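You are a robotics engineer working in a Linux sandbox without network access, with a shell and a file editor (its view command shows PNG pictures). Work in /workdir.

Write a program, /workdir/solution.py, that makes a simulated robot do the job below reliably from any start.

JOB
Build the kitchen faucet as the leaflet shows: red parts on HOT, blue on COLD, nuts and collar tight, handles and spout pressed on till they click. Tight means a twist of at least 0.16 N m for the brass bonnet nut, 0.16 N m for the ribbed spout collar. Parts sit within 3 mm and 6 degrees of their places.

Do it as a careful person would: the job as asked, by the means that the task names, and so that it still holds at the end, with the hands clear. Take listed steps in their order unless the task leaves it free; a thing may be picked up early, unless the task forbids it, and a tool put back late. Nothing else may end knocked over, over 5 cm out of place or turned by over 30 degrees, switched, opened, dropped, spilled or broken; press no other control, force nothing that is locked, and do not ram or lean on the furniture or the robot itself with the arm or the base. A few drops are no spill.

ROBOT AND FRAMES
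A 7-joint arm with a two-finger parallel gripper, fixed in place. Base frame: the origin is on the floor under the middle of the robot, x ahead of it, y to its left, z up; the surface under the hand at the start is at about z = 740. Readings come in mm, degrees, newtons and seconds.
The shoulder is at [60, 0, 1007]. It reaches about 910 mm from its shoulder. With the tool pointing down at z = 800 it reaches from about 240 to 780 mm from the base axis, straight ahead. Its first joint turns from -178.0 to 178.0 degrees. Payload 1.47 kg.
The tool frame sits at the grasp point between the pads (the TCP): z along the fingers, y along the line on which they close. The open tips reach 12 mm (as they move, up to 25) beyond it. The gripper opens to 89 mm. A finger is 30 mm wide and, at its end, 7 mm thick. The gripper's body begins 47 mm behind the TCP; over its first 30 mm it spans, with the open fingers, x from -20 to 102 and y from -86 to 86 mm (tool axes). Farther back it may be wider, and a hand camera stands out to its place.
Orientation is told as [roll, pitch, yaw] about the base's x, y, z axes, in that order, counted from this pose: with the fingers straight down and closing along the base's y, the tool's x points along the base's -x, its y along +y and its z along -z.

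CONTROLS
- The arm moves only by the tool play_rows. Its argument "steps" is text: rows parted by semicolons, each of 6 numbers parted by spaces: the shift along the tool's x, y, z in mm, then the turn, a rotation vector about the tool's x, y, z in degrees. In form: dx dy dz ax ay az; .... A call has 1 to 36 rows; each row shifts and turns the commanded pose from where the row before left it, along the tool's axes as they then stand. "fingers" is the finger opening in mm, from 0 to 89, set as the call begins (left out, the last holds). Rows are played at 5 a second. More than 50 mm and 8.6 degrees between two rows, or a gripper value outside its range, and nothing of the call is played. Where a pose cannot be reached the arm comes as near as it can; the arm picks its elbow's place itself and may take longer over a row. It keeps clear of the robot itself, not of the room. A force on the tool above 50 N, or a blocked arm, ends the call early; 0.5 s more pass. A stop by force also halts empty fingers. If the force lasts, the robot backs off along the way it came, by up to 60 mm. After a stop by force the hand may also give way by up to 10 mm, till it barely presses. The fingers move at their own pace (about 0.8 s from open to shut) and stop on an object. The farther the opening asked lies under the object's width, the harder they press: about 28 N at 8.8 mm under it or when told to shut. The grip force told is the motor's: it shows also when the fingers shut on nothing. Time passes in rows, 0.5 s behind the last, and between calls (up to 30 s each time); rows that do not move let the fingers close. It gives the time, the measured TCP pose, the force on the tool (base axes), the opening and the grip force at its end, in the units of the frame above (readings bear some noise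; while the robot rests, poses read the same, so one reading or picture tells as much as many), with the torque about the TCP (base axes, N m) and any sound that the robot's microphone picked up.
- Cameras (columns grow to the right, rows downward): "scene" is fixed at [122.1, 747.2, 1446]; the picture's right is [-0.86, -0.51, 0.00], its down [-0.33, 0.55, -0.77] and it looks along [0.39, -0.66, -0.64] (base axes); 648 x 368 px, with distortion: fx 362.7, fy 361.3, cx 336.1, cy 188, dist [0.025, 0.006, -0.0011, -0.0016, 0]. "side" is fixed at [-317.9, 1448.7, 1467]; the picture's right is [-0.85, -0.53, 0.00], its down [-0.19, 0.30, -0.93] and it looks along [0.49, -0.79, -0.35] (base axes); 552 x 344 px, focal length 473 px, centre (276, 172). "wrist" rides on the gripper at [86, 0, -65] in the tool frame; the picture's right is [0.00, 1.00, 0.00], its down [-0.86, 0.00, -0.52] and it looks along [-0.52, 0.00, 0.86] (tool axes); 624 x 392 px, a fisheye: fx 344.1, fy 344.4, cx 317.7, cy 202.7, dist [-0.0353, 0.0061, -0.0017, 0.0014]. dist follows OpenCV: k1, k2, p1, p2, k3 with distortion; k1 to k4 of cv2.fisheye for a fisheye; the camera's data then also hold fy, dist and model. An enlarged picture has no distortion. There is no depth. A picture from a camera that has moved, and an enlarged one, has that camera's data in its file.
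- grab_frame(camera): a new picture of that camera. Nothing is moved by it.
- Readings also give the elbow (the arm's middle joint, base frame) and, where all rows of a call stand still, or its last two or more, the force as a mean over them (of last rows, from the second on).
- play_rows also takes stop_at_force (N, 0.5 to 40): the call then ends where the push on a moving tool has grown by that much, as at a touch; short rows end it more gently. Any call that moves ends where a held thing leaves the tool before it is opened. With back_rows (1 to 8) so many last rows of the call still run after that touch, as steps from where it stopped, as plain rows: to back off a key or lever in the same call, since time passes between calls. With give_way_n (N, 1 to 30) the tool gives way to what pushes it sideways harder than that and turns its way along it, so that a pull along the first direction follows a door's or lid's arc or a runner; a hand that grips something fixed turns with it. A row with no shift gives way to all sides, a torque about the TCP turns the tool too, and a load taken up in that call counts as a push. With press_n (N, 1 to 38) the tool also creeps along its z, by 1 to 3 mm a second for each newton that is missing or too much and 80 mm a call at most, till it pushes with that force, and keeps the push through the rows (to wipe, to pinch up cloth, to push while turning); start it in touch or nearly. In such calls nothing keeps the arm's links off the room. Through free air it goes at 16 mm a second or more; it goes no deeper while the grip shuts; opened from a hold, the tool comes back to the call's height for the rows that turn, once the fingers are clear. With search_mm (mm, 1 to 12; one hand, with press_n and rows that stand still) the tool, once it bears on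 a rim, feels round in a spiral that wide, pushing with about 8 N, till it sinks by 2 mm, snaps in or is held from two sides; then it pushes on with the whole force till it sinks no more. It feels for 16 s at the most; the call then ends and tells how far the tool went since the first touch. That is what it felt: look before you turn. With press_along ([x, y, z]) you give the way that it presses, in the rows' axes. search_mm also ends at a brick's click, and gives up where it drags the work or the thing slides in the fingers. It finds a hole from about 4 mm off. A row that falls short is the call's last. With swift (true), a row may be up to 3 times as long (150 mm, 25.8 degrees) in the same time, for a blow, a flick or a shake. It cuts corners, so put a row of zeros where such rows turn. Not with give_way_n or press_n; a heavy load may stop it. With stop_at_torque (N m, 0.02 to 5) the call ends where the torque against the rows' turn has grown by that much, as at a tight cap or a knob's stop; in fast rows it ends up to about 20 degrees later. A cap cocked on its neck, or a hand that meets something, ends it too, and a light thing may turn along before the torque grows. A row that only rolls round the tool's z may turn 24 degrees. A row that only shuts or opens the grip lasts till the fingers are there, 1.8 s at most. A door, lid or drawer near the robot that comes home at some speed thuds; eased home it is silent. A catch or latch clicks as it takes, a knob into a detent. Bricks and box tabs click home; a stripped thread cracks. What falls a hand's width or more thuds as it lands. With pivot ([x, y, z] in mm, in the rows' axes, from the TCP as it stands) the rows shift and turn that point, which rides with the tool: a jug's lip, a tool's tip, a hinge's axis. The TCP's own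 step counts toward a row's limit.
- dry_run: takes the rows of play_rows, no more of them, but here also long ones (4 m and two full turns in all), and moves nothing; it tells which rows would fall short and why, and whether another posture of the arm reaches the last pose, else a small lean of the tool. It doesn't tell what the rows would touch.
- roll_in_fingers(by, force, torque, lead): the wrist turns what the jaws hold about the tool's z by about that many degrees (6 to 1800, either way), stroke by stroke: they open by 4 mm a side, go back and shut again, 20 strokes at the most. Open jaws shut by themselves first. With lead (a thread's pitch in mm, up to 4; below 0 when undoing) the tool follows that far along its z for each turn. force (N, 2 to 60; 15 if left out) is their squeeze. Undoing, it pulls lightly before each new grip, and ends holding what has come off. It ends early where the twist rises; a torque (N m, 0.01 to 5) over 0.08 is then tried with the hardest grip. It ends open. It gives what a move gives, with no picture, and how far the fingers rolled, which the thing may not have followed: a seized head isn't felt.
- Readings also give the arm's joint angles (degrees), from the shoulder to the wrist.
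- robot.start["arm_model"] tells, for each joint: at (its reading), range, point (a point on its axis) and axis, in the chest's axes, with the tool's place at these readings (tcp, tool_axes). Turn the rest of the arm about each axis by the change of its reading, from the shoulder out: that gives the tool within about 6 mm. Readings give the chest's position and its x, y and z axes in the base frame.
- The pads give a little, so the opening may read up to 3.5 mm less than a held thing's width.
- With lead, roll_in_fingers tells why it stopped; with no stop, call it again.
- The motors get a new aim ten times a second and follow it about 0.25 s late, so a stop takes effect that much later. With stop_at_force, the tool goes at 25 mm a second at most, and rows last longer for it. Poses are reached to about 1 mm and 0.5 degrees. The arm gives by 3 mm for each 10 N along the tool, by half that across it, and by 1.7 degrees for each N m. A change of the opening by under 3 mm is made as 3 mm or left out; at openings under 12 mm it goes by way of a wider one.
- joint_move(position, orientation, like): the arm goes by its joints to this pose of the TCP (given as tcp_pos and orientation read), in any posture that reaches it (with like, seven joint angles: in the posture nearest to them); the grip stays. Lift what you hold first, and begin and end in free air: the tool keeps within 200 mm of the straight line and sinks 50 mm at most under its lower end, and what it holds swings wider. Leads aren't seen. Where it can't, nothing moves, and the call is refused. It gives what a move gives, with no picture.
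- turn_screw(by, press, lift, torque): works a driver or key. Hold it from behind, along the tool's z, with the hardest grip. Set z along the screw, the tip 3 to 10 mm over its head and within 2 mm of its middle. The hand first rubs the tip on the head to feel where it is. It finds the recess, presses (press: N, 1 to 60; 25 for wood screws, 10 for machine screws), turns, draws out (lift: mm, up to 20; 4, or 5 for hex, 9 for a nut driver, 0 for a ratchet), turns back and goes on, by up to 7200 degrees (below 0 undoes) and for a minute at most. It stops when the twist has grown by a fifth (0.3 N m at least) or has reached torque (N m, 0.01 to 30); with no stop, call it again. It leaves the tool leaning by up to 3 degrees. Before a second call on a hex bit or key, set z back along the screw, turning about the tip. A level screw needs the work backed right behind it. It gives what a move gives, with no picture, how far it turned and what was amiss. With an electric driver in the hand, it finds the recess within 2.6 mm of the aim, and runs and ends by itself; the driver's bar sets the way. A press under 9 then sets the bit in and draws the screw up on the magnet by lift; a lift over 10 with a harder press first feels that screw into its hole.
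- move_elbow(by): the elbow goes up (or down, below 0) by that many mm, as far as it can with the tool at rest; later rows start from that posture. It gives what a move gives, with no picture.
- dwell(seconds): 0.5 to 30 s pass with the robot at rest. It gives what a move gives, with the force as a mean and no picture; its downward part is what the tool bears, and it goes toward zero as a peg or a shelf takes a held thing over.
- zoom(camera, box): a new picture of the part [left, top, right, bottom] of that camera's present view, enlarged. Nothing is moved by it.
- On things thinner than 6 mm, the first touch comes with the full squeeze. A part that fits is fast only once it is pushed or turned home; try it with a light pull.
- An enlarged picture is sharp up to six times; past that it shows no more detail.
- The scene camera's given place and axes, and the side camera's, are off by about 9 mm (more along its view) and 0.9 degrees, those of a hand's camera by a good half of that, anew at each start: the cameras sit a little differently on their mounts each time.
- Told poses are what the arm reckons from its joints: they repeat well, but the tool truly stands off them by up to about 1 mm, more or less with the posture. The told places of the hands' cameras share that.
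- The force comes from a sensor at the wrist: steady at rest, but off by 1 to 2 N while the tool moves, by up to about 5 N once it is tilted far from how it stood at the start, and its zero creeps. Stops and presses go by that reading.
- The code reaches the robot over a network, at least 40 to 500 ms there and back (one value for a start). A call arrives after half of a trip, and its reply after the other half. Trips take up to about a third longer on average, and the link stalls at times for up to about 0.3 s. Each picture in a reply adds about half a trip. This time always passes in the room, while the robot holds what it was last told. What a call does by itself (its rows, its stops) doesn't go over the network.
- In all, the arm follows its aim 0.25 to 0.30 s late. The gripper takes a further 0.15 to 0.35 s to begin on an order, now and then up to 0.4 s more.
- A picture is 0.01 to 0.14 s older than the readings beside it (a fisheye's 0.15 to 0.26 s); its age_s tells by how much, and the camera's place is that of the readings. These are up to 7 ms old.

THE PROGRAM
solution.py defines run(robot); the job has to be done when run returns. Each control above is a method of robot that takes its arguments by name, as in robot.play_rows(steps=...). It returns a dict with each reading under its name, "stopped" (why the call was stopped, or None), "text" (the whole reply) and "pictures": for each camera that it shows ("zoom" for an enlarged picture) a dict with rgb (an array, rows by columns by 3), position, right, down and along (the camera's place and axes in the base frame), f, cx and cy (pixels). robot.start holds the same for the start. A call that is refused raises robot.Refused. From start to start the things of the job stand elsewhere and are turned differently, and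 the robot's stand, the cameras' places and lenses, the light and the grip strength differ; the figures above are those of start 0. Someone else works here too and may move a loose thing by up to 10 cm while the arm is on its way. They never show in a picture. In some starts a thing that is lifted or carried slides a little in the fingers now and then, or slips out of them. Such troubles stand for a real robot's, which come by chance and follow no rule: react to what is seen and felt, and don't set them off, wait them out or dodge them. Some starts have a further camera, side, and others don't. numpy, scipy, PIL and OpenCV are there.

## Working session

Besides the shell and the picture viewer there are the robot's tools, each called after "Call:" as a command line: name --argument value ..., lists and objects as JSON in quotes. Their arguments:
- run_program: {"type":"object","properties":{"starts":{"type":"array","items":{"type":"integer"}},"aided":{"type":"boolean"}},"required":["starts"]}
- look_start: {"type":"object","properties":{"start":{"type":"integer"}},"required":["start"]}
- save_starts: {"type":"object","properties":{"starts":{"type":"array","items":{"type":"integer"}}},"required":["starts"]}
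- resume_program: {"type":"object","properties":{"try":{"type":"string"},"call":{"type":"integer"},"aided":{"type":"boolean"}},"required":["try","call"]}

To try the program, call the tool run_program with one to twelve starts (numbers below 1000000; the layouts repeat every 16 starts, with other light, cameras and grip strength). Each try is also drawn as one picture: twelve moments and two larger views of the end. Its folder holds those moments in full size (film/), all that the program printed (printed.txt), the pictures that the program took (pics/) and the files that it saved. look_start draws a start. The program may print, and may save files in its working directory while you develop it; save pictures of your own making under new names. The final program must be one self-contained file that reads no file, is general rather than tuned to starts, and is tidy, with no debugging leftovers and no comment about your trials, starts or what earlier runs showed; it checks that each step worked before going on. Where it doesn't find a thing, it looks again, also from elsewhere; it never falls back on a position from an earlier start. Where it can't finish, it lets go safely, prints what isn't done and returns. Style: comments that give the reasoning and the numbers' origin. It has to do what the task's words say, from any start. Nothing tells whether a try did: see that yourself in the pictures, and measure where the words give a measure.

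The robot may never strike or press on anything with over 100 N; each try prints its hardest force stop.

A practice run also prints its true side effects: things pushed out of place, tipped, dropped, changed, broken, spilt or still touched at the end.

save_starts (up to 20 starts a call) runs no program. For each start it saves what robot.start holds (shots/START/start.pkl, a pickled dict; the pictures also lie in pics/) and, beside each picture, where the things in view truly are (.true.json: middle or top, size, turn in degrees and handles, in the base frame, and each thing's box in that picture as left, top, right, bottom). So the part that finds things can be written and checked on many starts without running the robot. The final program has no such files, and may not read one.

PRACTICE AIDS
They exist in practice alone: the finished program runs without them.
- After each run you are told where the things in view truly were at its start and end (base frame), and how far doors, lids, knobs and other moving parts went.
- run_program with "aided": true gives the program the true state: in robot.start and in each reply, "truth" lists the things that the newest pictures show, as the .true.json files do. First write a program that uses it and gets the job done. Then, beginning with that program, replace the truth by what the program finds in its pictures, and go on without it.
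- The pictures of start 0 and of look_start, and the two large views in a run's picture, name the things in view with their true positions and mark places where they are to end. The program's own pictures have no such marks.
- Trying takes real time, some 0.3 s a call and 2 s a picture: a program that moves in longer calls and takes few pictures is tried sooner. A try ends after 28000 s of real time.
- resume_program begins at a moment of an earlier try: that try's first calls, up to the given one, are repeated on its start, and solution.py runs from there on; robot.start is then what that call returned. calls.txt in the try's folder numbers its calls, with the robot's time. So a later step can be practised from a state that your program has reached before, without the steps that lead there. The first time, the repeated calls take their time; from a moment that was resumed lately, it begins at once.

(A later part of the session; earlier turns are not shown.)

```bash
cd /workdir && ls && wc -l dev/src/* && cat dev/build.sh && cat dev/hooks.py && cat dev/t8.py
```

```text
__pycache__
dev
pics
runs
shots
solution.py
start0
   112 dev/src/10_head.py
   194 dev/src/20_solids.py
   196 dev/src/30_shapes.py
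   229 dev/src/40_vision.py
   155 dev/src/45_finding.py
   354 dev/src/50_motion.py
   317 dev/src/60_bench.py
   114 dev/src/70_grips.py
   382 dev/src/80_hand.py
   298 dev/src/90_job.py
  2351 total
#!/bin/bash
# build.sh: development build with logging; build.sh final: without
cd /workdir; cat dev/src/*.py > dev/prog.py
if [ "$1" = final ]; then grep -vE '^\s*trace(_[a-z]+)?\(' dev/prog.py | sed 's/make_job(robot)/Job(robot)/' > solution.py
else cat dev/prog.py dev/hooks.py "$@" > solution.py; fi
python3 -m py_compile solution.py

# ---- dev hooks
import pickle as _pk, time as _tm
_N=[0]
_look=Arm.look
def _look2(self,*a,**k):
    v=_look(self,*a,**k); _N[0]+=1
    d={k:getattr(v,k) for k in ('told','focal','centre','fisheye','tool')}
    d.update(gap=self.gap,mount=self.mount.copy(),png=cv2.imencode('.png',v.rgb)[1],load=self.load and (self.load[0].kind,self.load[0].colour,self.load[1]),
             things=[(t.kind,t.colour,t.frame,t.mounted) for t in _JOB[0].things])
    _pk.dump(d,open('view%03d.pkl'%_N[0],'wb')); v.number=_N[0]
    return v
Arm.look=_look2
_call=Arm.call
_STD=('clock','tcp_pos','orientation','ft_force','moment','finger_gap','finger_force','joint angles','elbow','chest position','chest axes',"joints allow a turn about the tool's z of",'stops so far','mean force')
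def _extra(r): return [l[:200] for l in r['text'].split('\n') if l.split(':')[0] not in _STD and 'as much as was asked' not in l and 'amount asked' not in l]
def _call2(self,control,**k):
    try: _call(self,control,**k)
    finally:
        if _extra(self.reading) and control not in ('move_elbow','joint_move'): show(self,control)
Arm.call=_call2
_LOG=open('log.txt','w',buffering=1)
def trace(*a):
    if not (a[0]=='grip' and a[-1] is None): print(*a,file=_LOG)
_print=print
def print(*a,**k):
    _print(*a,**k)
    if 'file' not in k: _print('!!',*a,file=_LOG)
def show(arm,tag=''):
    r=arm.reading
    trace('  ##',tag,r['clock'],r['tcp_pos'],r['orientation'],'F',r['ft_force'],'M',r['moment'],'gap',r['finger_gap'],_extra(r) or '')
np.set_printoptions(precision=2,suppress=True,linewidth=200)
class Counting:
    def __init__(s,robot,n=0): s._r=robot; s.n=n; s.start=robot.start; s.Refused=robot.Refused
    def __getattr__(s,k):
        f=getattr(s._r,k)
        def g(**a):
            r=f(**a); s.n+=1; return r
        return g
_JOB=[None]; _REF=[np.zeros(3)]; _T0=_tm.time()
def make_job(robot):
    _JOB[0]=Job(Counting(robot)); return _JOB[0]
def trace_line(b,part):
    a=b.arm; _REF[0]=carry(inverse(b.deck.frame),(a.pose@a.load[1])[:3,3] if a.load else a.pose[:3,3]-(tip_reach(0)+part.shape.height)*UP)-carry(inverse(b.deck.frame),a.pose[:3,3])-(0,part.post,0)
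def trace_push(a,line,load):
    D=_JOB[0].deck.frame
    trace('      p',np.round(carry(inverse(D),a.pose[:3,3])+_REF[0],1),np.round(D[:3,:3].T@load,1),round(apart(a.pose,line)[1],1))
def trace_found(view,found): view.found=found
def trace_hold(thing,view,frame,was,m):
    pads=view.tool@pose((0,0,tip_reach(view.gap)-10)); move=inverse(pads)@frame@inverse(was)@pads
    trace('  in hand',thing,view.number,round(m,2),np.array([f[0] for f in view.found]),move[:3,3],Rotation.from_matrix(move[:3,:3]).as_rotvec(degrees=True))
def trace_fail(b):
    import traceback; trace('   ',' < '.join(f.name for f in traceback.extract_tb(__import__('sys').exc_info()[2])[::-1])); show(b.arm,'at failure')
def trace_ck(b,name):
    a=b.arm; r,o=a.robot,a.obstacles; a.robot=a.obstacles=None; sh=b.axis_shifts; b.axis_shifts=dict(sh); rd=a.reading; a.reading=None
    class P(_pk.Pickler):
        def persistent_id(s,x): return ('shape',[k for k,v in SHAPES.items() if v is x][0]) if isinstance(x,Shape) else ('cls',x.__name__) if x in (Job,Arm,Thing,Kinematics) else None
    P.persistent_id=lambda s,x:(('shape',[k for k,v in SHAPES.items() if v is x][0]) if isinstance(x,Shape) else ('cls',x.__name__) if isinstance(x,type) and x.__name__ in ('Job','Arm','Thing','Kinematics') else None)
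    P(open('ck_%s.pkl'%name,'wb')).dump((b,r.n,_N[0]))
    a.robot,a.obstacles,b.axis_shifts,a.reading=r,o,sh,rd
    trace('CK',name,'call',r.n,'t',rd['clock'],'real',round(_tm.time()-_T0))
def restore(robot,path):
    class U(_pk.Unpickler):
        def persistent_load(s,p): return SHAPES[p[1]] if p[0]=='shape' else globals()[p[1]]
    b,n,_N[0]=U(open(path,'rb')).load(); a=b.arm; a.robot=Counting(robot,n); a.obstacles=b.solids
    a.reading=robot.start if 'tcp_pos' in robot.start else a.robot.dwell(seconds=.5)
    sh=collections.defaultdict(lambda:np.zeros(3)); sh.update(b.axis_shifts); b.axis_shifts=sh; _JOB[0]=b
    return b
def trace_posture(a,planned,off):
    d=np.array(a.reading['joint angles'])-planned
    if np.abs(d).max()>30: trace('      q',np.round(planned).astype(int),np.round(d).astype(int),round(length(off)))
_grasp=Hand.grasp; _ml=Hand.measure_load; _W=[None]
def _grasp2(self,thing,grip):
    _W[0]=(self.arm.force,np.array(self.arm.reading['moment'])); _grasp(self,thing,grip)
def _ml2(self):
    r=_ml(self); a=self.arm
    if a.load and a.load[0].kind=='spout' and _W[0]:
        R=(a.pose@a.load[1])[:3,:3]; trace('  weight',R.T@(a.force-_W[0][0]),1000*R.T@(a.reading['moment']-_W[0][1]),'tcp',inverse(a.load[1])[:3,3]); _W[0]=None
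    return r
Hand.grasp=_grasp2; Hand.measure_load=_ml2
def run(robot):
    job=make_job(robot); arm=job.arm
    job.find_deck(); job.survey([p for p,_ in job.steps]); job.calibrate_closely()
    rng=np.random.default_rng(int(abs(robot.start['tcp_pos'][0])*10))
    def tumble(part,rest):
        g0,r0=grips_for,righting_grips; grips=[g for g in r0(part.kind,rest==1) if g.cost<85]
        globals()['grips_for']=lambda k:grips if k==part.kind else g0(k)
        globals()['righting_grips']=lambda k,u:grips
        try:
            f=part.frame; part.frame=upright(*f[:3,3])@FALLEN[part.kind][0]; spots=[s for s in job.free_spots(part) if lean_of(s)<5][::8]; part.frame=f
            spots=[upright(*s[:3,3],bearing(s[:3,3]-arm.kinematics.shoulder)+side+rng.uniform(-30,30)) for s in spots for side in (90,-90)]
            seats=[s for sp in spots for s in turned(sp@FALLEN[part.kind][rest],range(0,360,part.shape.period or 30))]
            job.take(part,seats); seat=job.bring_over(seats,8); arm.push(arm.pose,3,arm.pose[2,3]-16); job.let_go(seat)
        finally: globals()['grips_for'],globals()['righting_grips']=g0,r0
    drop=[None]; _bo=job.bring_over
    def bo(seats,rise):
        seat=_bo(seats,rise)
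        if drop[0] is arm.load[0] and job.height(seat)>-20:
            drop[0]=None; thing,hold=arm.load; arm.straight(shifted(arm.pose,rng.uniform(0,15)*UP)); arm.load=None; arm.fingers(arm.gap+6)
            thing.frame,thing.last_seen=None,(arm.pose@hold)[:3,3]; raise Trouble('TEST: dropped over the pipe')
        return seat
    job.bring_over=bo
    for i,(part,side) in enumerate(job.steps):
        part.post=side*job.hot_side*VALVE_SPACING
        case=rng.choice(['pipe','lying','upside','upside'] if part.kind in ('nut','collar','bell') else ['pipe','none'])
        try:
            if case=='pipe': drop[0]=part
            elif case!='none':
                try:
                    try: tumble(part,0)
                    except Unreachable: job.move_aside(part); tumble(part,0)
                    if case=='upside': tumble(part,1)
                except Trouble as e:
                    print('   set-up:',e); trace_fail(job)
                    if arm.load: job.set_down()
                if part.frame is not None: print('TEST',part,'lean',round(lean_of(part.frame)),'view',_N[0]); job.lose(part)
            job.fit_part(part); job.done.append(part); print('OK',part,case,round(arm.reading['clock']))
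        except Trouble as e:
            print('FAILED',part,case,e); trace_fail(job)
            if arm.load: job.set_down()
            for t in job.lost(): job.things.remove(t)
            if part.kind in ('plate','cartridge','nut'): break
    job.stand_clear()
```

```bash
cd /workdir && cat dev/src/50_motion*
```

```text
# ---------------------------------------------------------------- moving

LIGHT_TOUCH = 5.0       # N; safely over the 2 N by which the force is off while the tool moves
HIGH_UP = 1170.0        # z of the TCP; the tips are then 140 mm over the leaflet, the tallest thing
OUT_OF_REACH = 'out of reach'


class Arm:
    """Plans and plays moves that keep the hand, the arm and what it holds off the known things."""

    def __init__(self, robot, obstacles):
        self.robot, self.obstacles = robot, obstacles
        self.reading = robot.start
        self.kinematics = Kinematics(robot.start)
        self.mount = np.zeros(6)
        self.lens_shift = np.zeros(2)       # of whole pictures against enlarged ones, in pixels
        self.lens = robot.start['pictures']['wrist']
        self.start = self.pose
        self.load = None        # (thing, its pose in the tool frame)
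        self.asked_gap = self.gap
        self.clicks = 0
        self.stopped = None     # why the last call ended early

    @property
    def pose(self):
        return pose(self.reading['tcp_pos'], turn('xyz', self.reading['orientation']) @ TOLD_ZERO)

    @property
    def gap(self):
        return self.reading['finger_gap']

    @property
    def force(self):
        return np.array(self.reading['ft_force'])

    @property
    def twist(self):
        return self.reading['moment'][2]

    def call(self, control, **arguments):
        try:
            self.reading = getattr(self.robot, control)(**arguments)
        except self.robot.Refused as refusal:
            raise Unreachable(f'{control} was refused: {refusal}') from refusal
        text = self.reading['text']
        self.clicks += bool(re.search(r'^heard:.*(snap|click)', text, re.MULTILINE))
        self.stopped = self.reading['stopped'] or (OUT_OF_REACH if OUT_OF_REACH in text else None)
        if self.load and self.gap < self.asked_gap + 2:     # the fingers have shut on nothing
            thing, hold = self.load
            self.load, thing.frame, thing.last_seen = None, None, (self.pose @ hold)[:3, 3]
            raise Trouble(f'the {thing} slipped out of the fingers')

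    # Poses are interpolated round the shoulder, and the heading is counted from the line of
    # reach. So a move neither cuts through the robot nor winds the last joint past its end.

    def polar(self, frame):
        out = frame[:3, 3] - self.kinematics.shoulder
        heading, pitch, roll = Rotation.from_matrix(frame[:3, :3] @ FINGERS_DOWN).as_euler('ZYX', degrees=True)
        return np.array([length(out[:2]), bearing(out), frame[2, 3], wrap(heading - bearing(out)), -pitch, roll])

    def from_polar(self, values):
        reach, azimuth, z, heading, pitch, roll = np.atleast_2d(values).T
        frames = np.tile(np.eye(4), (len(z), 1, 1))
        frames[:, :3, :3] = turn('ZYX', np.c_[azimuth + heading, -pitch, roll]) @ FINGERS_DOWN
        frames[:, :2, 3] = self.kinematics.shoulder[:2] + (reach * [np.cos(np.radians(azimuth)), np.sin(np.radians(azimuth))]).T
        frames[:, 2, 3] = z
        return frames

    def course(self, stops, step, angle):
        """Poses along some stops (polar), at most `step` mm and `angle` degrees apart."""
        values = []
        for a, b in zip(stops, stops[1:]):
            change = b - a
            way = length([change[0], math.radians(change[1]) * max(a[0], b[0]), change[2]])
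            swing = length([change[1] + change[3], change[4], change[5]])
            values += list(np.linspace(a, b, math.ceil(max(way / step, swing / angle, 1e-9)) + 1)[1:])
        return self.from_polar(values)

    def room(self, frames, gap, solids, load=None, joints=None):
        """The least distance to the solids at each pose; of the forearm too if its joints are given."""
        frames, balls = np.asarray(frames), hand_balls(gap)
        if load is not None:
            balls = np.vstack([balls, np.pad(carry(load[1], load[0].shape.skin), ((0, 0), (0, 1)))])
        points = balls[:, :3] @ frames[:, :3, :3].transpose(0, 2, 1) + frames[:, None, :3, 3]
        radii = balls[:, 3]
        if joints is not None:
            wrist, elbow, flange = joints[:, 5], joints[:, 3], frames[:, :3, 3] - 215 * frames[:, :3, 2]
            links = [wrist + share * (elbow - wrist) for share in np.linspace(0, 1, 8)] + [(wrist + flange) / 2]
            points, radii = np.concatenate([points, np.stack(links, 1)], 1), np.r_[radii, np.full(len(links), 62.0)]
        gaps = [solids.distance(some.reshape(-1, 3)).reshape(len(some), -1)
                for some in np.array_split(points, math.ceil(len(points) / 6))]
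        return (np.vstack(gaps) - radii).min(1)

    def clearance(self, frames, gap, solids, load=None):
        """As room(), but -inf where the arm does not reach."""
        _, reached, joints = self.kinematics.solve(frames)
        result = np.full(len(frames), -np.inf)
        if reached.any():
            result[reached] = self.room(np.asarray(frames)[reached], gap, solids, load, joints[reached])
        return result

    def strain(self, frame):
        """A cost for poses that fold the arm up tightly or wind its last joint far round."""
        out = (frame[:3, 3] - self.kinematics.shoulder)[:2]
        wrist = out - WRIST_LENGTH * frame[:2, 2]
        return 0.2 * max(0, 280 - wrist @ unit(out)) + 0.3 * max(0, abs(self.polar(frame)[3]) - 120)

    def routes(self, a, b):
        """Ways from a to b (polar), the simple and low ones first."""
        yield [a, b]
        lowest = min(a[2], b[2])
        for reach, height in sorted(itertools.product((900, 620, 520, 420), range(860, 1130, 40)),
                                    key=lambda item: item[1] - 0.3 * min(item[0], 700)):
            if height > lowest:
                over_a, over_b = (np.r_[min(p[0], reach), p[1], max(p[2], height), p[3:]] for p in (a, b))
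                yield [a, over_a, over_b, b]
                yield [a, np.r_[a[:2], over_a[2:]], over_a, over_b, np.r_[b[:2], over_b[2:]], b]
                if max(abs(a[4]), abs(b[4])) > 25:      # a hand that leans far is set upright for the turn
                    yield [a, over_a, np.r_[over_a[:4], 0, 0], np.r_[over_b[:4], 0, 0], over_b, b]
        dice = np.random.default_rng(0)
        for _ in range(150):
            vias = [p + dice.uniform((-200, -12, 0, -30, -20, 0), (60, 12, 260, 30, 20, 0)) for p in (a, b)]
            yield [a] + vias + [b]

    def route(self, goal, gap, anyhow=False):
        """The first way that keeps 25 mm of room, less only near ends that have less themselves.

        anyhow: whether or not the usual posture reaches it.
        """
        solids, start = self.obstacles(), self.pose
        at_ends = self.room([start, goal], gap, solids, self.load)
        for stops in self.routes(self.polar(start), self.polar(goal)):
            frames = self.course(stops, 15, 6)
            needed = np.minimum.reduce([np.full(len(frames), 25.0)] + [
                room - 2 + 0.1 * length(frames[:, :3, 3] - end[:3, 3]) for room, end in zip(at_ends, (start, goal))])
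            if (self.room(frames[::4], gap, solids, self.load) >= needed[::4]).all():
                # The start itself may lie within the margin that plans keep from the joints' ends.
                away = (length(frames[:, :3, 3] - start[:3, 3]) > 50) & (not anyhow)
                rooms = self.clearance(frames, gap, solids, self.load)
                if not away.all():
                    rooms[~away] = self.room(frames[~away], gap, solids, self.load)
                if (rooms >= needed - 4).all():
                    return stops
        raise Unreachable('no free way')

    def play(self, frames, **options):
        """Plays poses as rows. Returns why it was stopped, if it was."""
        for first in range(0, len(frames), 36):
            rows, last = [], self.pose if first == 0 else frames[first - 1]
            for frame in frames[first:first + 36]:
                step = inverse(last) @ frame
                rows.append(np.r_[step[:3, 3], Rotation.from_matrix(step[:3, :3]).as_rotvec(degrees=True)])
                last = frame
            self.call('play_rows', steps='; '.join(' '.join(f'{v:.3f}' for v in row) for row in rows), **options)
            if self.stopped:
                break
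        return self.stopped

    def straight(self, goal, step=20.0, **options):
        start = self.pose
        way, angle = apart(start, goal)
        swing = Rotation.from_matrix(start[:3, :3].T @ goal[:3, :3]).as_rotvec()
        shares = np.linspace(0, 1, math.ceil(max(way / step, angle / 5, 1)) + 1)[1:]
        return self.play([pose(start[:3, 3] + share * (goal - start)[:3, 3],
                               start[:3, :3] @ Rotation.from_rotvec(share * swing).as_matrix())
                          for share in shares], **options)

    def settle(self, goal, points=((0, 0, 0),), within=0.3):
        """Nudges the tool till some points that ride with it are at their places, seen from above.

        The joints stick, so a pose is first reached only to about 1 mm, but it is read to 0.1 mm.
        """
        for _ in range(10):
            now = self.pose
            offs = carry(goal, points) - carry(now, points)
            off = offs.mean(0)
            askew = apart(now, goal)[1] > 0.7 or length((offs - off)[:, :2]).max() > within
            if length(off * (1, 1, 0.4)) < within and not askew:
                return
            if self.straight(goal if askew else shifted(now, 0.8 * off), stop_at_force=LIGHT_TOUCH):
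                return

    def roll(self, degrees, step=22.0, **options):
        """Turns about the fingers' axis, clockwise as the hand sees it. Returns why it was stopped, if it was."""
        rows = max(1, math.ceil(abs(degrees) / step))
        self.call('play_rows', steps='; '.join([f'0 0 0 0 0 {degrees / rows:.2f}'] * rows), **options)
        return self.stopped

    def fingers(self, gap):
        self.asked_gap = float(gap)
        self.call('play_rows', steps='; '.join(['0 0 0 0 0 0'] * 3), fingers=self.asked_gap)

    def push(self, line, force, floor, enough=lambda: False):
        """Pushes straight down, along the plumb line of a pose, with up to `force`; then eases off.

        It ends early with the TCP at the height `floor`, or when enough() says so. Returns the
        lowest pose. The arm gives by about 0.6 mm for each newton and also drifts outward under
        load, which jams a close fit. So it goes in short steps, each back toward the line and
        away from any side load.
        """
        tare, line = self.force, line.copy()
        self.straight(shifted(line, (floor - line[2, 3]) * UP), step=5, stop_at_force=3)
        start, asked = self.pose, np.zeros(3)
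        for _ in range(70):
            now, load = self.pose, self.force - tare
            trace_push(self, line, load)
            if load[2] > force - 1 or now[2, 3] < floor + 0.5 or enough():
                break
            side = load * (1, 1, 0) * (length(load[:2]) > 1)
            line = shifted(line, 0.04 * side)
            step = 0.9 * (line - now)[:3, 3] + 0.25 * side
            step[2] = -np.clip((force - load[2]) / 2, 0.7, 2.5)
            asked += step
            if self.play([shifted(now, step)]):     # after a stop, the aim is where the tool is
                start, asked = self.pose, np.zeros(3)
        lowest = self.pose
        # A seventh of the aim's lead is taken up by the joints' friction.
        self.straight(shifted(lowest, 0.86 * ((lowest - start)[:3, 3] - asked)), step=6)
        return lowest

    def travel(self, goal, gap=None):
        """Goes to a pose by a free way, setting the fingers as it starts."""
        for attempt in range(3):
            arrived = self.follow(self.route(goal, max(self.gap, gap or 0)), gap)
            if arrived and (attempt or self.load or not self.wound_up()):
                if np.any(np.array(apart(self.pose, goal)) > (3, 1.5)):
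                    self.straight(goal)
                return
            self.unwind(goal)
        raise Unreachable('the arm fell short')

    def follow(self, stops, gap=None):
        """Plays a route leg by leg. Returns whether the arm reached its end."""
        options = {} if gap is None else {'fingers': float(gap)}
        for leg in zip(stops, stops[1:]):
            if np.abs(leg[1] - leg[0]).max() > 0.1 or leg[1] is stops[-1]:
                stopped = self.play(self.course(leg, 35, 8), **options)
                if stopped not in (None, OUT_OF_REACH):
                    raise Trouble(f'the move was stopped: {stopped}')
                self.raise_elbow()
                if stopped:
                    return False
        return True

    def withdraw(self, rise):
        """Backs the hand away from what it has let go, upward or along itself, whichever has more room."""
        start, solids = self.pose, self.obstacles()
        ways = [UP, unit(UP - start[:3, 2]), -start[:3, 2]]
        ends = [[shifted(start, share * rise * way) for share in (0.1, 0.2, 0.4, 0.7, 1)] for way in ways]
        rooms = [min(4, self.clearance(frames, self.gap, solids).min()) for frames in ends]
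        if self.straight(ends[int(np.argmax(rooms))][-1], stop_at_force=10):
            raise Trouble('the hand is caught')

    def raise_elbow(self):
        """The arm lets its elbow drift aside and down; the plans count on it being on top."""
        planned, _, joints = self.kinematics.solve([self.pose])
        off = joints[0, 3] - self.reading['elbow']
        trace_posture(self, planned[0], off)
        if length(off) > 50 and off[2] > 3:
            self.call('move_elbow', by=float(off[2] + 8))

    def wound_up(self):
        """With the upper arm upright, joints 1 and 3 lie in line and may wind up against each other."""
        angles = self.reading['joint angles']
        return abs(angles[2]) > 75 or angles[5] < 0

    def unwind(self, goal):
        """Goes high up to where the upper arm stands upright. From there the joints unwind with little swing.

        The unwinding ends a little farther out, where the postures differ.
        """
        reaches = np.arange(380, 560, 5)
        leans = self.kinematics.solve(self.from_polar([(reach, 0, HIGH_UP, 0, 0, 0) for reach in reaches]))[0][:, 1]
        reach = reaches[np.abs(leans).argmin()]
        here, there = ((place[1], HIGH_UP, np.clip(place[3], -140, 140), 0, 0) for place in map(self.polar, (self.pose, goal)))
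        with contextlib.suppress(Unreachable):      # with a joint at its end, the arm may not get that far
            self.follow(self.route(self.from_polar([reach, *here])[0], self.gap, anyhow=True))
        trace('unwind', np.round(self.reading['joint angles']), self.reading['clock'])
        for angles in self.joint_route(self.kinematics.solve(self.from_polar([reach + 30, *there]))[0][0]):
            self.take_posture(angles)

    def joint_route(self, end):
        """Postures that lead to `end` with 50 mm of room, or as much as there is at the start."""
        start, solids, dice = np.array(self.reading['joint angles']), self.obstacles(), np.random.default_rng(0)
        for attempt in range(400):
            via = np.clip(dice.uniform(np.minimum(start, end) - 20, np.maximum(start, end) + 20), *(self.kinematics.limits + (5, -5)).T)
            stops = [start, via, end] if attempt else [start, end]
            postures = np.vstack([np.linspace(a, b, 25) for a, b in zip(stops, stops[1:])])
            rotations, places, joints, _ = self.kinematics.forward(np.radians(postures))
            rooms = self.room([pose(*both) for both in zip(places, rotations)], self.gap, solids, self.load, joints)
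            # The hand is also kept well away from the robot's own shoulder.
            if rooms.min() > min(50, rooms[0] - 3) and length(places - self.kinematics.shoulder).min() > 280:
                return stops[1:]
        raise Unreachable('the arm cannot unwind')

    def take_posture(self, angles):
        """Turns all joints evenly to these angles. A move that swings the tool far aside is refused, so it is halved."""
        start = np.array(self.reading['joint angles'])
        rotations, places = self.kinematics.forward(np.radians([angles]))[:2]
        told = Rotation.from_matrix(rotations[0] @ TOLD_ZERO).as_euler('xyz', degrees=True)
        try:
            self.call('joint_move', position=places[0].tolist(), orientation=told.tolist(), like=angles.tolist())
        except Unreachable:
            if np.abs(angles - start).max() < 30:
                raise
            self.take_posture((start + angles) / 2)
            if np.abs(angles - self.reading['joint angles']).max() > 0.75 * np.abs(angles - start).max():
                raise
            self.take_posture(angles)

    def look(self, points=None):
        """A wrist picture; enlarged round some points if they are given."""
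        self.call('dwell', seconds=0.5)         # a picture is up to 0.26 s old
        if points is None:
            picture = self.robot.grab_frame(camera='wrist')['pictures']['wrist']
        else:
            whole = self.expected_view()
            pixels = whole.project(np.reshape(points, (-1, 3)))
            middle = np.clip((pixels.min(0) + pixels.max(0)) / 2, 52, whole.size - 52)
            half = max(52, np.ptp(pixels, axis=0).max() / 2 + 4)        # 52: six times, the sharpest
            box = np.r_[np.maximum(middle - half, 0), np.minimum(middle + half, whole.size)]
            picture = self.robot.zoom(camera='wrist', box=[int(v) for v in box])['pictures']['zoom']
        return View(picture, self.pose, self.gap, self.mount, self.lens_shift)

    def expected_view(self):
        """The camera as it stands now, for working out where things will show."""
        view = View(self.lens, self.start, self.gap, self.mount)
        view.told = self.pose @ inverse(self.start) @ view.told
        view.set_mount(self.mount)
        return view

    def viewpoints(self, target, distances, cost, blocks=(), gap=89.0):
        """The free and reachable poses that see the target, by rising cost(heading, pitch, way to the eye)."""
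        azimuth, options = bearing(target - self.kinematics.shoulder), []
        for heading, pitch, aim, distance in itertools.product(spread(150, 30), range(-15, 61, 15), (0, -15), distances):
            axes = tool_axes(azimuth + heading, pitch)
            back = -axes @ turn('y', -CAMERA_PITCH - aim)[:, 2]
            eye = target + distance * back
            frame = pose(eye - axes @ CAMERA_PLACE, axes)
            price = cost(heading, pitch, back) + 0.2 * abs(aim) + 0.1 * abs(distance - distances[0]) + self.strain(frame)
            options.append((price, eye, frame))
        options.sort(key=lambda option: option[0])
        solids, screens = self.obstacles(), Solids(blocks) if len(blocks) else None
        for first in range(0, len(options), 40):
            batch = options[first:first + 40]
            for (_, eye, frame), room in zip(batch, self.clearance([option[2] for option in batch], gap, solids)):
                if room > 20 and not (screens and screens.hide(target + lattice((-15, 15), (-15, 15)), eye).any()):
                    yield frame


def seen_from(way):
    """Cost of a viewpoint: its angle from the wanted way to the eye, and a little for a turned wrist."""
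    return lambda heading, pitch, back: math.degrees(math.acos(min(1, back @ way))) + 0.08 * abs(heading)
```

```bash
cd /workdir && cat dev/src/90_job*
```

```text
# ---------------------------------------------------------------- the job

# Heights of a part's foot over the deck, in mm, as felt and seen:
#   clear: above all that is already on its pipe        entry: its close fit begins
#   taken: a light push gets it this low only if it has entered
#   rest: it stays there when pushed on with `force`    home: finished
# yaws: how it may be turned against the deck.
Fitting = collections.namedtuple('Fitting', 'clear entry taken rest home force yaws')
ANY_YAW = range(0, 360, 30)
FITTINGS = {'plate': Fitting(36, 36, 3, -0.5, -0.5, 3, (90, 270)),
            'cartridge': Fitting(34, 34, 31.3, 7, 7, 26, ANY_YAW),
            'nut': Fitting(70, 44, 35.5, 29, 24.3, 6, ANY_YAW),
            'collar': Fitting(36, 36, 20, 16.3, 11.5, 6, ANY_YAW),
            'bell': Fitting(70, 46, 14, 11.3, 11.3, 6, ANY_YAW),
            'handle': Fitting(70, 70, 58, 52.2, 50.9, 6, range(0, 360, 90)),
            'spout': Fitting(45, 45, 18, 9.2, 8.3, 6, (180,))}

# Where a part is tried next if it does not go in: x and y in mm, yaw in degrees.
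# The closest fit, a nut on its cartridge, has 0.7 mm of play.
TRIES = [(0, 0, 0)] + [(*(radius * turn('z', angle)[:2, 0]), 0.3 * (-1) ** index)
                       for radius, angles in ((0.9, (0, 180, 90, 270)), (1.7, (45, 225, 135, 315)), (2.1, (0, 180, 90, 270)))
                       for index, angle in enumerate(angles)]

TIGHT = 0.27        # N m; well over the 0.16 asked, and under the 0.45 at which the pads slip on the collar
THREAD = 1080       # degrees from where a thread catches to its seat


class Job(Hand):
    def __init__(self, robot):
        super().__init__(robot)
        # In the leaflet's order, each with the side that it goes on: 1 is HOT, -1 is COLD.
        self.steps = [(Thing(kind, colour=colour), side) for kind, colour, side in (
            ('plate', None, 0), ('cartridge', 'red', 1), ('cartridge', 'blue', -1),
            ('nut', None, 1), ('nut', None, -1), ('collar', None, 0), ('bell', None, 1), ('bell', None, -1),
            ('spout', None, 0), ('handle', 'red', 1), ('handle', 'blue', -1))]
        self.done, self.clicked = [], []
        self.axis_shifts = collections.defaultdict(lambda: np.zeros(3))     # felt while screwing, by pipe

    def build(self):
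        self.find_deck()
        self.survey([part for part, _ in self.steps])
        self.calibrate_closely()
        trace_ck(self, 'survey')
        self.assemble()

    def assemble(self):
        for part, side in self.steps:
            if part not in self.done:
                part.post = side * self.hot_side * VALVE_SPACING
                self.fit_part(part)
                self.done.append(part)
                trace_ck(self, 'step%d' % len(self.done))

    def fit_part(self, part):
        for attempt in range(8):
            try:
                if self.arm.load and (self.arm.load[0] is not part or attempt % 2 == 0):
                    self.set_down()
                if part.frame is None:
                    self.seek_on_pipe(part)
                if self.lost():
                    self.seek()
                if not part.mounted:
                    self.mount(part)
                return self.finish(part)
            except Trouble as trouble:
                trace_fail(self)
                if attempt == 7 or isinstance(trouble, Missing):
                    raise
                print(f'{part}: {trouble}; trying again')

    def seat(self, part, height, yaw=0.0):
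        return shifted(self.deck.frame @ upright(0, part.post, height, yaw), self.axis_shifts[part.post])

    def height(self, frame):
        return frame[2, 3] - self.deck.frame[2, 3]

    def mount(self, part):
        """Brings the part onto its pipe, as far as the grip that carries it can push it."""
        arm, fitting = self.arm, FITTINGS[part.kind]
        seats = [self.seat(part, fitting.rest, yaw) for yaw in fitting.yaws]
        if not arm.load:
            self.make_room(part, seats)
            self.take(part, seats)
        seat = self.bring_over(seats, fitting.clear + 5 - fitting.rest)
        clicks = arm.clicks
        for count, (x, y, yaw) in enumerate(TRIES):
            if count % 2:
                self.measure_load()
            self.hold_at(seat @ upright(x, y, fitting.entry + 2.5 - fitting.rest, yaw))
            line, hold = arm.pose, arm.load[1]
            floor = line[2, 3] - self.height(line @ hold) + fitting.rest - 5
            trace_line(self, part)
            foot = self.height(arm.push(line, min(fitting.force, 8), floor - 5) @ hold)
            trace('foot', part, count, round(foot, 1))
            if foot < fitting.taken:
                break
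            arm.straight(line)
        if not fitting.rest - 9 < foot < fitting.taken:     # far under its rest, it has missed the pipe
            arm.straight(shifted(line, (fitting.clear + 20 - fitting.entry) * UP))
            raise Trouble('it does not go on')
        if fitting.force > 8:
            foot = self.height(arm.push(line, fitting.force, floor) @ hold)
            trace('pushed', part, round(foot, 1), arm.clicks - clicks)
        if arm.clicks > clicks:
            self.clicked.append(part)
        part.mounted = True
        self.let_go(shifted(seat, max(0, foot - fitting.rest) * UP))

    def match_on_pipe(self, part, frame):
        """Fits the part on its pipe in a close picture. Returns its pose and the match's merit."""
        fitting, shape = FITTINGS[part.kind], part.shape
        view, blocks = self.look_at(part, frame, 10), self.blocks([part])
        if part.kind == 'spout':        # seen along its stem, it shows its turn but not its height
            frame = upright(*frame[:3, 3], yaw_of(match_spout(frame, [view], blocks)))
        else:
            yaws = spread(shape.period / 2, 5) if shape.period in (60, 90) else (0,)
            heights = np.arange(fitting.home - 3, fitting.entry + 3, 0.7) - self.height(frame)
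            frame, _ = search(shape, [view], turned(frame, yaws), lattice(spread(1, 1), spread(1, 1), heights), blocks)
            frame, _ = fit(shape, [view], frame, (0.5, 0.5, 3, 0, 0, 5 if shape.period else 0), blocks, (1.5, 0.8, 0.5))
        score = merit(part, frame, [view], blocks)
        trace('inspect', part, view.number, round(score, 2), (inverse(self.seat(part, 0)) @ frame)[:3, 3], round(yaw_of(inverse(self.deck.frame) @ frame), 1))
        return pose(self.seat(part, self.height(frame))[:3, 3], frame[:3, :3]), score

    def inspect(self, part):
        """How far over its home a mounted part stands. Where the picture is unclear, what was felt last stands."""
        frame, score = self.match_on_pipe(part, part.frame)
        if score > (1 if part.kind == 'spout' else 0.75):
            part.frame = frame
        return self.height(part.frame) - FITTINGS[part.kind].home

    def seek_on_pipe(self, part):
        """A part that slips out over its pipe may well drop onto it."""
        fitting = FITTINGS[part.kind]
        seat, way = self.seat(part, fitting.rest, fitting.yaws[0]), self.deck.frame[:3, :3] @ turn('y', -35) @ UP
        if length(part.last_seen[:2] - seat[:2, 3]) < 40 and self.go_to_see(carry(seat, part.shape.middle), (260, 300, 350), seen_from(way)):
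            frame, score = self.match_on_pipe(part, seat)
            if score > 1.1:
                part.frame, part.mounted = frame, True

    def askew(self, part):
        """By how many degrees a handle or the spout is turned from its place in the leaflet."""
        if part.kind not in ('handle', 'spout'):
            return 0.0
        return wrap(yaw_of(inverse(self.deck.frame) @ part.frame) - FITTINGS[part.kind].yaws[0], part.shape.period)

    def finish(self, part):
        """Gets a mounted part home, and checks that it is there."""
        over = self.inspect(part)
        if part not in self.clicked and (abs(self.askew(part)) > 2.5 or part.kind == 'spout'):
            self.set_square(part)
            over = self.inspect(part)
        if part not in self.clicked and abs(self.askew(part)) > 4:      # once it has clicked, it cannot be turned
            raise Trouble(f'it stands {self.askew(part):.0f} degrees askew')
        if part.kind in ('nut', 'collar'):
            self.screw(part)
            over = self.inspect(part)
        elif part.kind == 'cartridge' and over > 1.5 or part.kind == 'handle' and part not in self.clicked:
            self.press(part)
            over = self.height(part.frame) - FITTINGS[part.kind].home       # as felt; a picture tells it only to 4 mm
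        if part.kind in ('handle', 'spout') and part not in self.clicked:
            problem = 'it has not clicked'
        elif over > 2.5 and part not in self.clicked:
            problem = f'it stands {over:.0f} mm too high'
        else:
            return
        # It is taken up and set on anew, unless its thread has caught.
        part.mounted = part.kind in ('nut', 'collar') and self.height(part.frame) < FITTINGS[part.kind].taken
        raise Trouble(problem)

    def set_square(self, part):
        """Takes hold of a handle or the spout on its pipe, from straight above, and turns it square.

        The spout is pushed home in this grip too, since its top is not over its stem.
        """
        arm, solids, clicks = self.arm, self.solids([part]), self.arm.clicks
        square = part.frame @ upright(0, 0, 0, -self.askew(part))
        grip = min(grips_on_pipe(part.kind), key=lambda grip: self.seat_cost(grip.hold, grip.opening, part.frame, solids))
        self.way_out(part, grip, solids)
        arm.travel(shifted(part.frame @ grip.hold, grip.reach * grip.way), grip.opening)
        self.grasp(part, grip)
        line = square @ grip.hold
        if abs(self.askew(part)) > 1:
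            arm.straight(line, stop_at_torque=0.2)
            trace('turned square', part, round(self.askew(part), 1), arm.stopped, arm.twist)
        if part.kind == 'spout' and part not in self.clicked:
            trace_line(self, part)
            arm.push(line, 43, line[2, 3] - 25, lambda: arm.clicks > clicks)
        if arm.clicks > clicks:
            self.clicked.append(part)
        self.let_go(square)

    def upright_poses(self, part, tips, gap, headings):
        """The hand upright over the part's pipe, with its tips at that height; and its room in each pose."""
        place = self.seat(part, tips + tip_reach(gap))[:3, 3]
        frames = [pose(place, tool_axes(heading)) for heading in headings]
        rooms = self.arm.clearance(frames, gap, self.solids([part]))
        wound = np.abs([self.arm.polar(frame)[3] for frame in frames])
        return frames, np.where(wound < 160, np.minimum(rooms, 10) - 0.01 * wound, -np.inf)

    def press(self, part):
        """Presses on the part's top with the shut fingertips."""
        arm, clicks = self.arm, self.arm.clicks
        frames, rooms = self.upright_poses(part, self.height(part.frame) + part.shape.height + 5, 0, range(0, 360, 15))
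        line = frames[int(np.argmax(rooms))]
        arm.travel(shifted(line, 20 * UP), 0)
        arm.straight(line, stop_at_force=LIGHT_TOUCH)
        arm.settle(line)
        trace_line(self, part)
        foot = self.height(arm.push(line, 43, line[2, 3] - 35, lambda: arm.clicks > clicks)) - tip_reach(0) - part.shape.height
        trace('pressed', part, round(foot, 1), arm.clicks - clicks)
        part.frame = shifted(part.frame, (foot - self.height(part.frame)) * UP)
        if arm.clicks > clicks:
            self.clicked.append(part)
        arm.withdraw(50)
        arm.fingers(50)

    def screw(self, part):
        """Turns a nut or the collar down in strokes, until it stands the full twist."""
        arm = self.arm
        width, tips = (34, 28) if part.kind == 'nut' else (38, 24)
        opening = width + 12            # clears the nut's corners, 39 across
        # The nut's flats come round every 60 degrees, so strokes begin there and are a multiple of that.
        headings = yaw_of(part.frame) + np.arange(0, 360, 10)
        frames, rooms = self.upright_poses(part, tips, opening, headings)
        room, stroke, first = max((min(rooms[first - k] for k in range(stroke // 10 + 2)) + stroke / 30, stroke, first)
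                                  for stroke in (60, 120, 180) for first in range(0, 36, 6 if part.kind == 'nut' else 1))
        if room - stroke / 30 < 0:
            raise Trouble('there is no room to turn it')
        start, axis = frames[first], frames[first][:3, 3].copy()
        arm.travel(shifted(start, 60 * UP), opening)
        if arm.straight(start, stop_at_force=LIGHT_TOUCH):
            arm.withdraw(SAFE_HEIGHT)
            raise Trouble('the hand met something on its way down')
        turned_by, tight = 0.0, False
        while not tight and turned_by < 2 * THREAD:
            arm.settle(start, within=0.6)
            tare, tare_twist = arm.force, arm.twist
            arm.fingers(width - SQUEEZE)
            before, pull = arm.pose, arm.force - tare
            stopped = arm.roll(stroke, 20, press_n=4, stop_at_torque=TIGHT) or arm.twist - tare_twist > TIGHT / 2
            # The part's pull on the fingers tells where its axis truly is.
            pull = 0.06 * (pull + arm.force - tare) + 0.25 * (before + arm.pose - 2 * start)[:3, 3]
            trace('stroke', stroke, round(arm.twist - tare_twist, 2), arm.gap, arm.force - tare, (arm.pose - start)[:3, 3], stopped)
            tight = bool(stopped) and self.tighten(tare_twist)
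            went = wrap(arm.polar(before)[3] - arm.polar(arm.pose)[3] - stroke / 2) + stroke / 2
            arm.fingers(opening)
            turned_by += max(went, 30)
            if not tight:
                start = shifted(start, np.clip(pull, -0.7, 0.7) * (1, 1, 0) * (not stopped))
                if stopped and part.kind == 'nut':      # the flats now stand otherwise
                    start = pose(start[:3, 3], turn('z', -wrap(went, 60)) @ start[:3, :3])
                arm.roll(arm.polar(arm.pose)[3] - arm.polar(start)[3])
        trace('screwed', part, round(turned_by), start[:3, 3] - axis)
        self.axis_shifts[part.post] += 0.7 * (start[:3, 3] - axis)
        arm.withdraw(SAFE_HEIGHT)
        if not tight:
            raise Trouble('it does not get tight')
        part.frame = shifted(part.frame, (FITTINGS[part.kind].home - self.height(part.frame)) * UP * (turned_by > 0.9 * THREAD))

    def tighten(self, tare):
        """Twists on in small steps, till the full twist is read at rest.

        A fast stroke springs back from its stop, which may undo the thread a little.
        """
        arm, twists = self.arm, []
        for _ in range(20):
            twists.append(arm.twist - tare)
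            if twists[-1] >= TIGHT:
                break
            # Pads and wrist give 3 to 14 degrees for each N m; before the seat, the thread turns freely.
            arm.roll(0.5 if twists[-1] > 0.06 else 1.0)
        trace('tighten', np.array(twists), arm.gap)
        return twists[-1] > 0.8 * TIGHT

    def stand_clear(self):
        """Lets go of what is held, and takes the hand up and away from the work."""
        arm = self.arm
        if arm.load:
            self.set_down()
        arm.travel(arm.from_polar([400, arm.polar(arm.pose)[1], 1130, 0, 0, 0])[0], 89)


def run(robot):
    job = make_job(robot)
    try:
        job.build()
    except Trouble as trouble:
        trace_fail(job)
        print(f'stopped: {trouble}')
    try:
        job.stand_clear()
    except Trouble as trouble:
        print(f'could not stand clear: {trouble}')
    left = [str(part) for part, _ in job.steps if part not in job.done]
    print('not done: ' + ', '.join(left) if left else 'the faucet is built')
```

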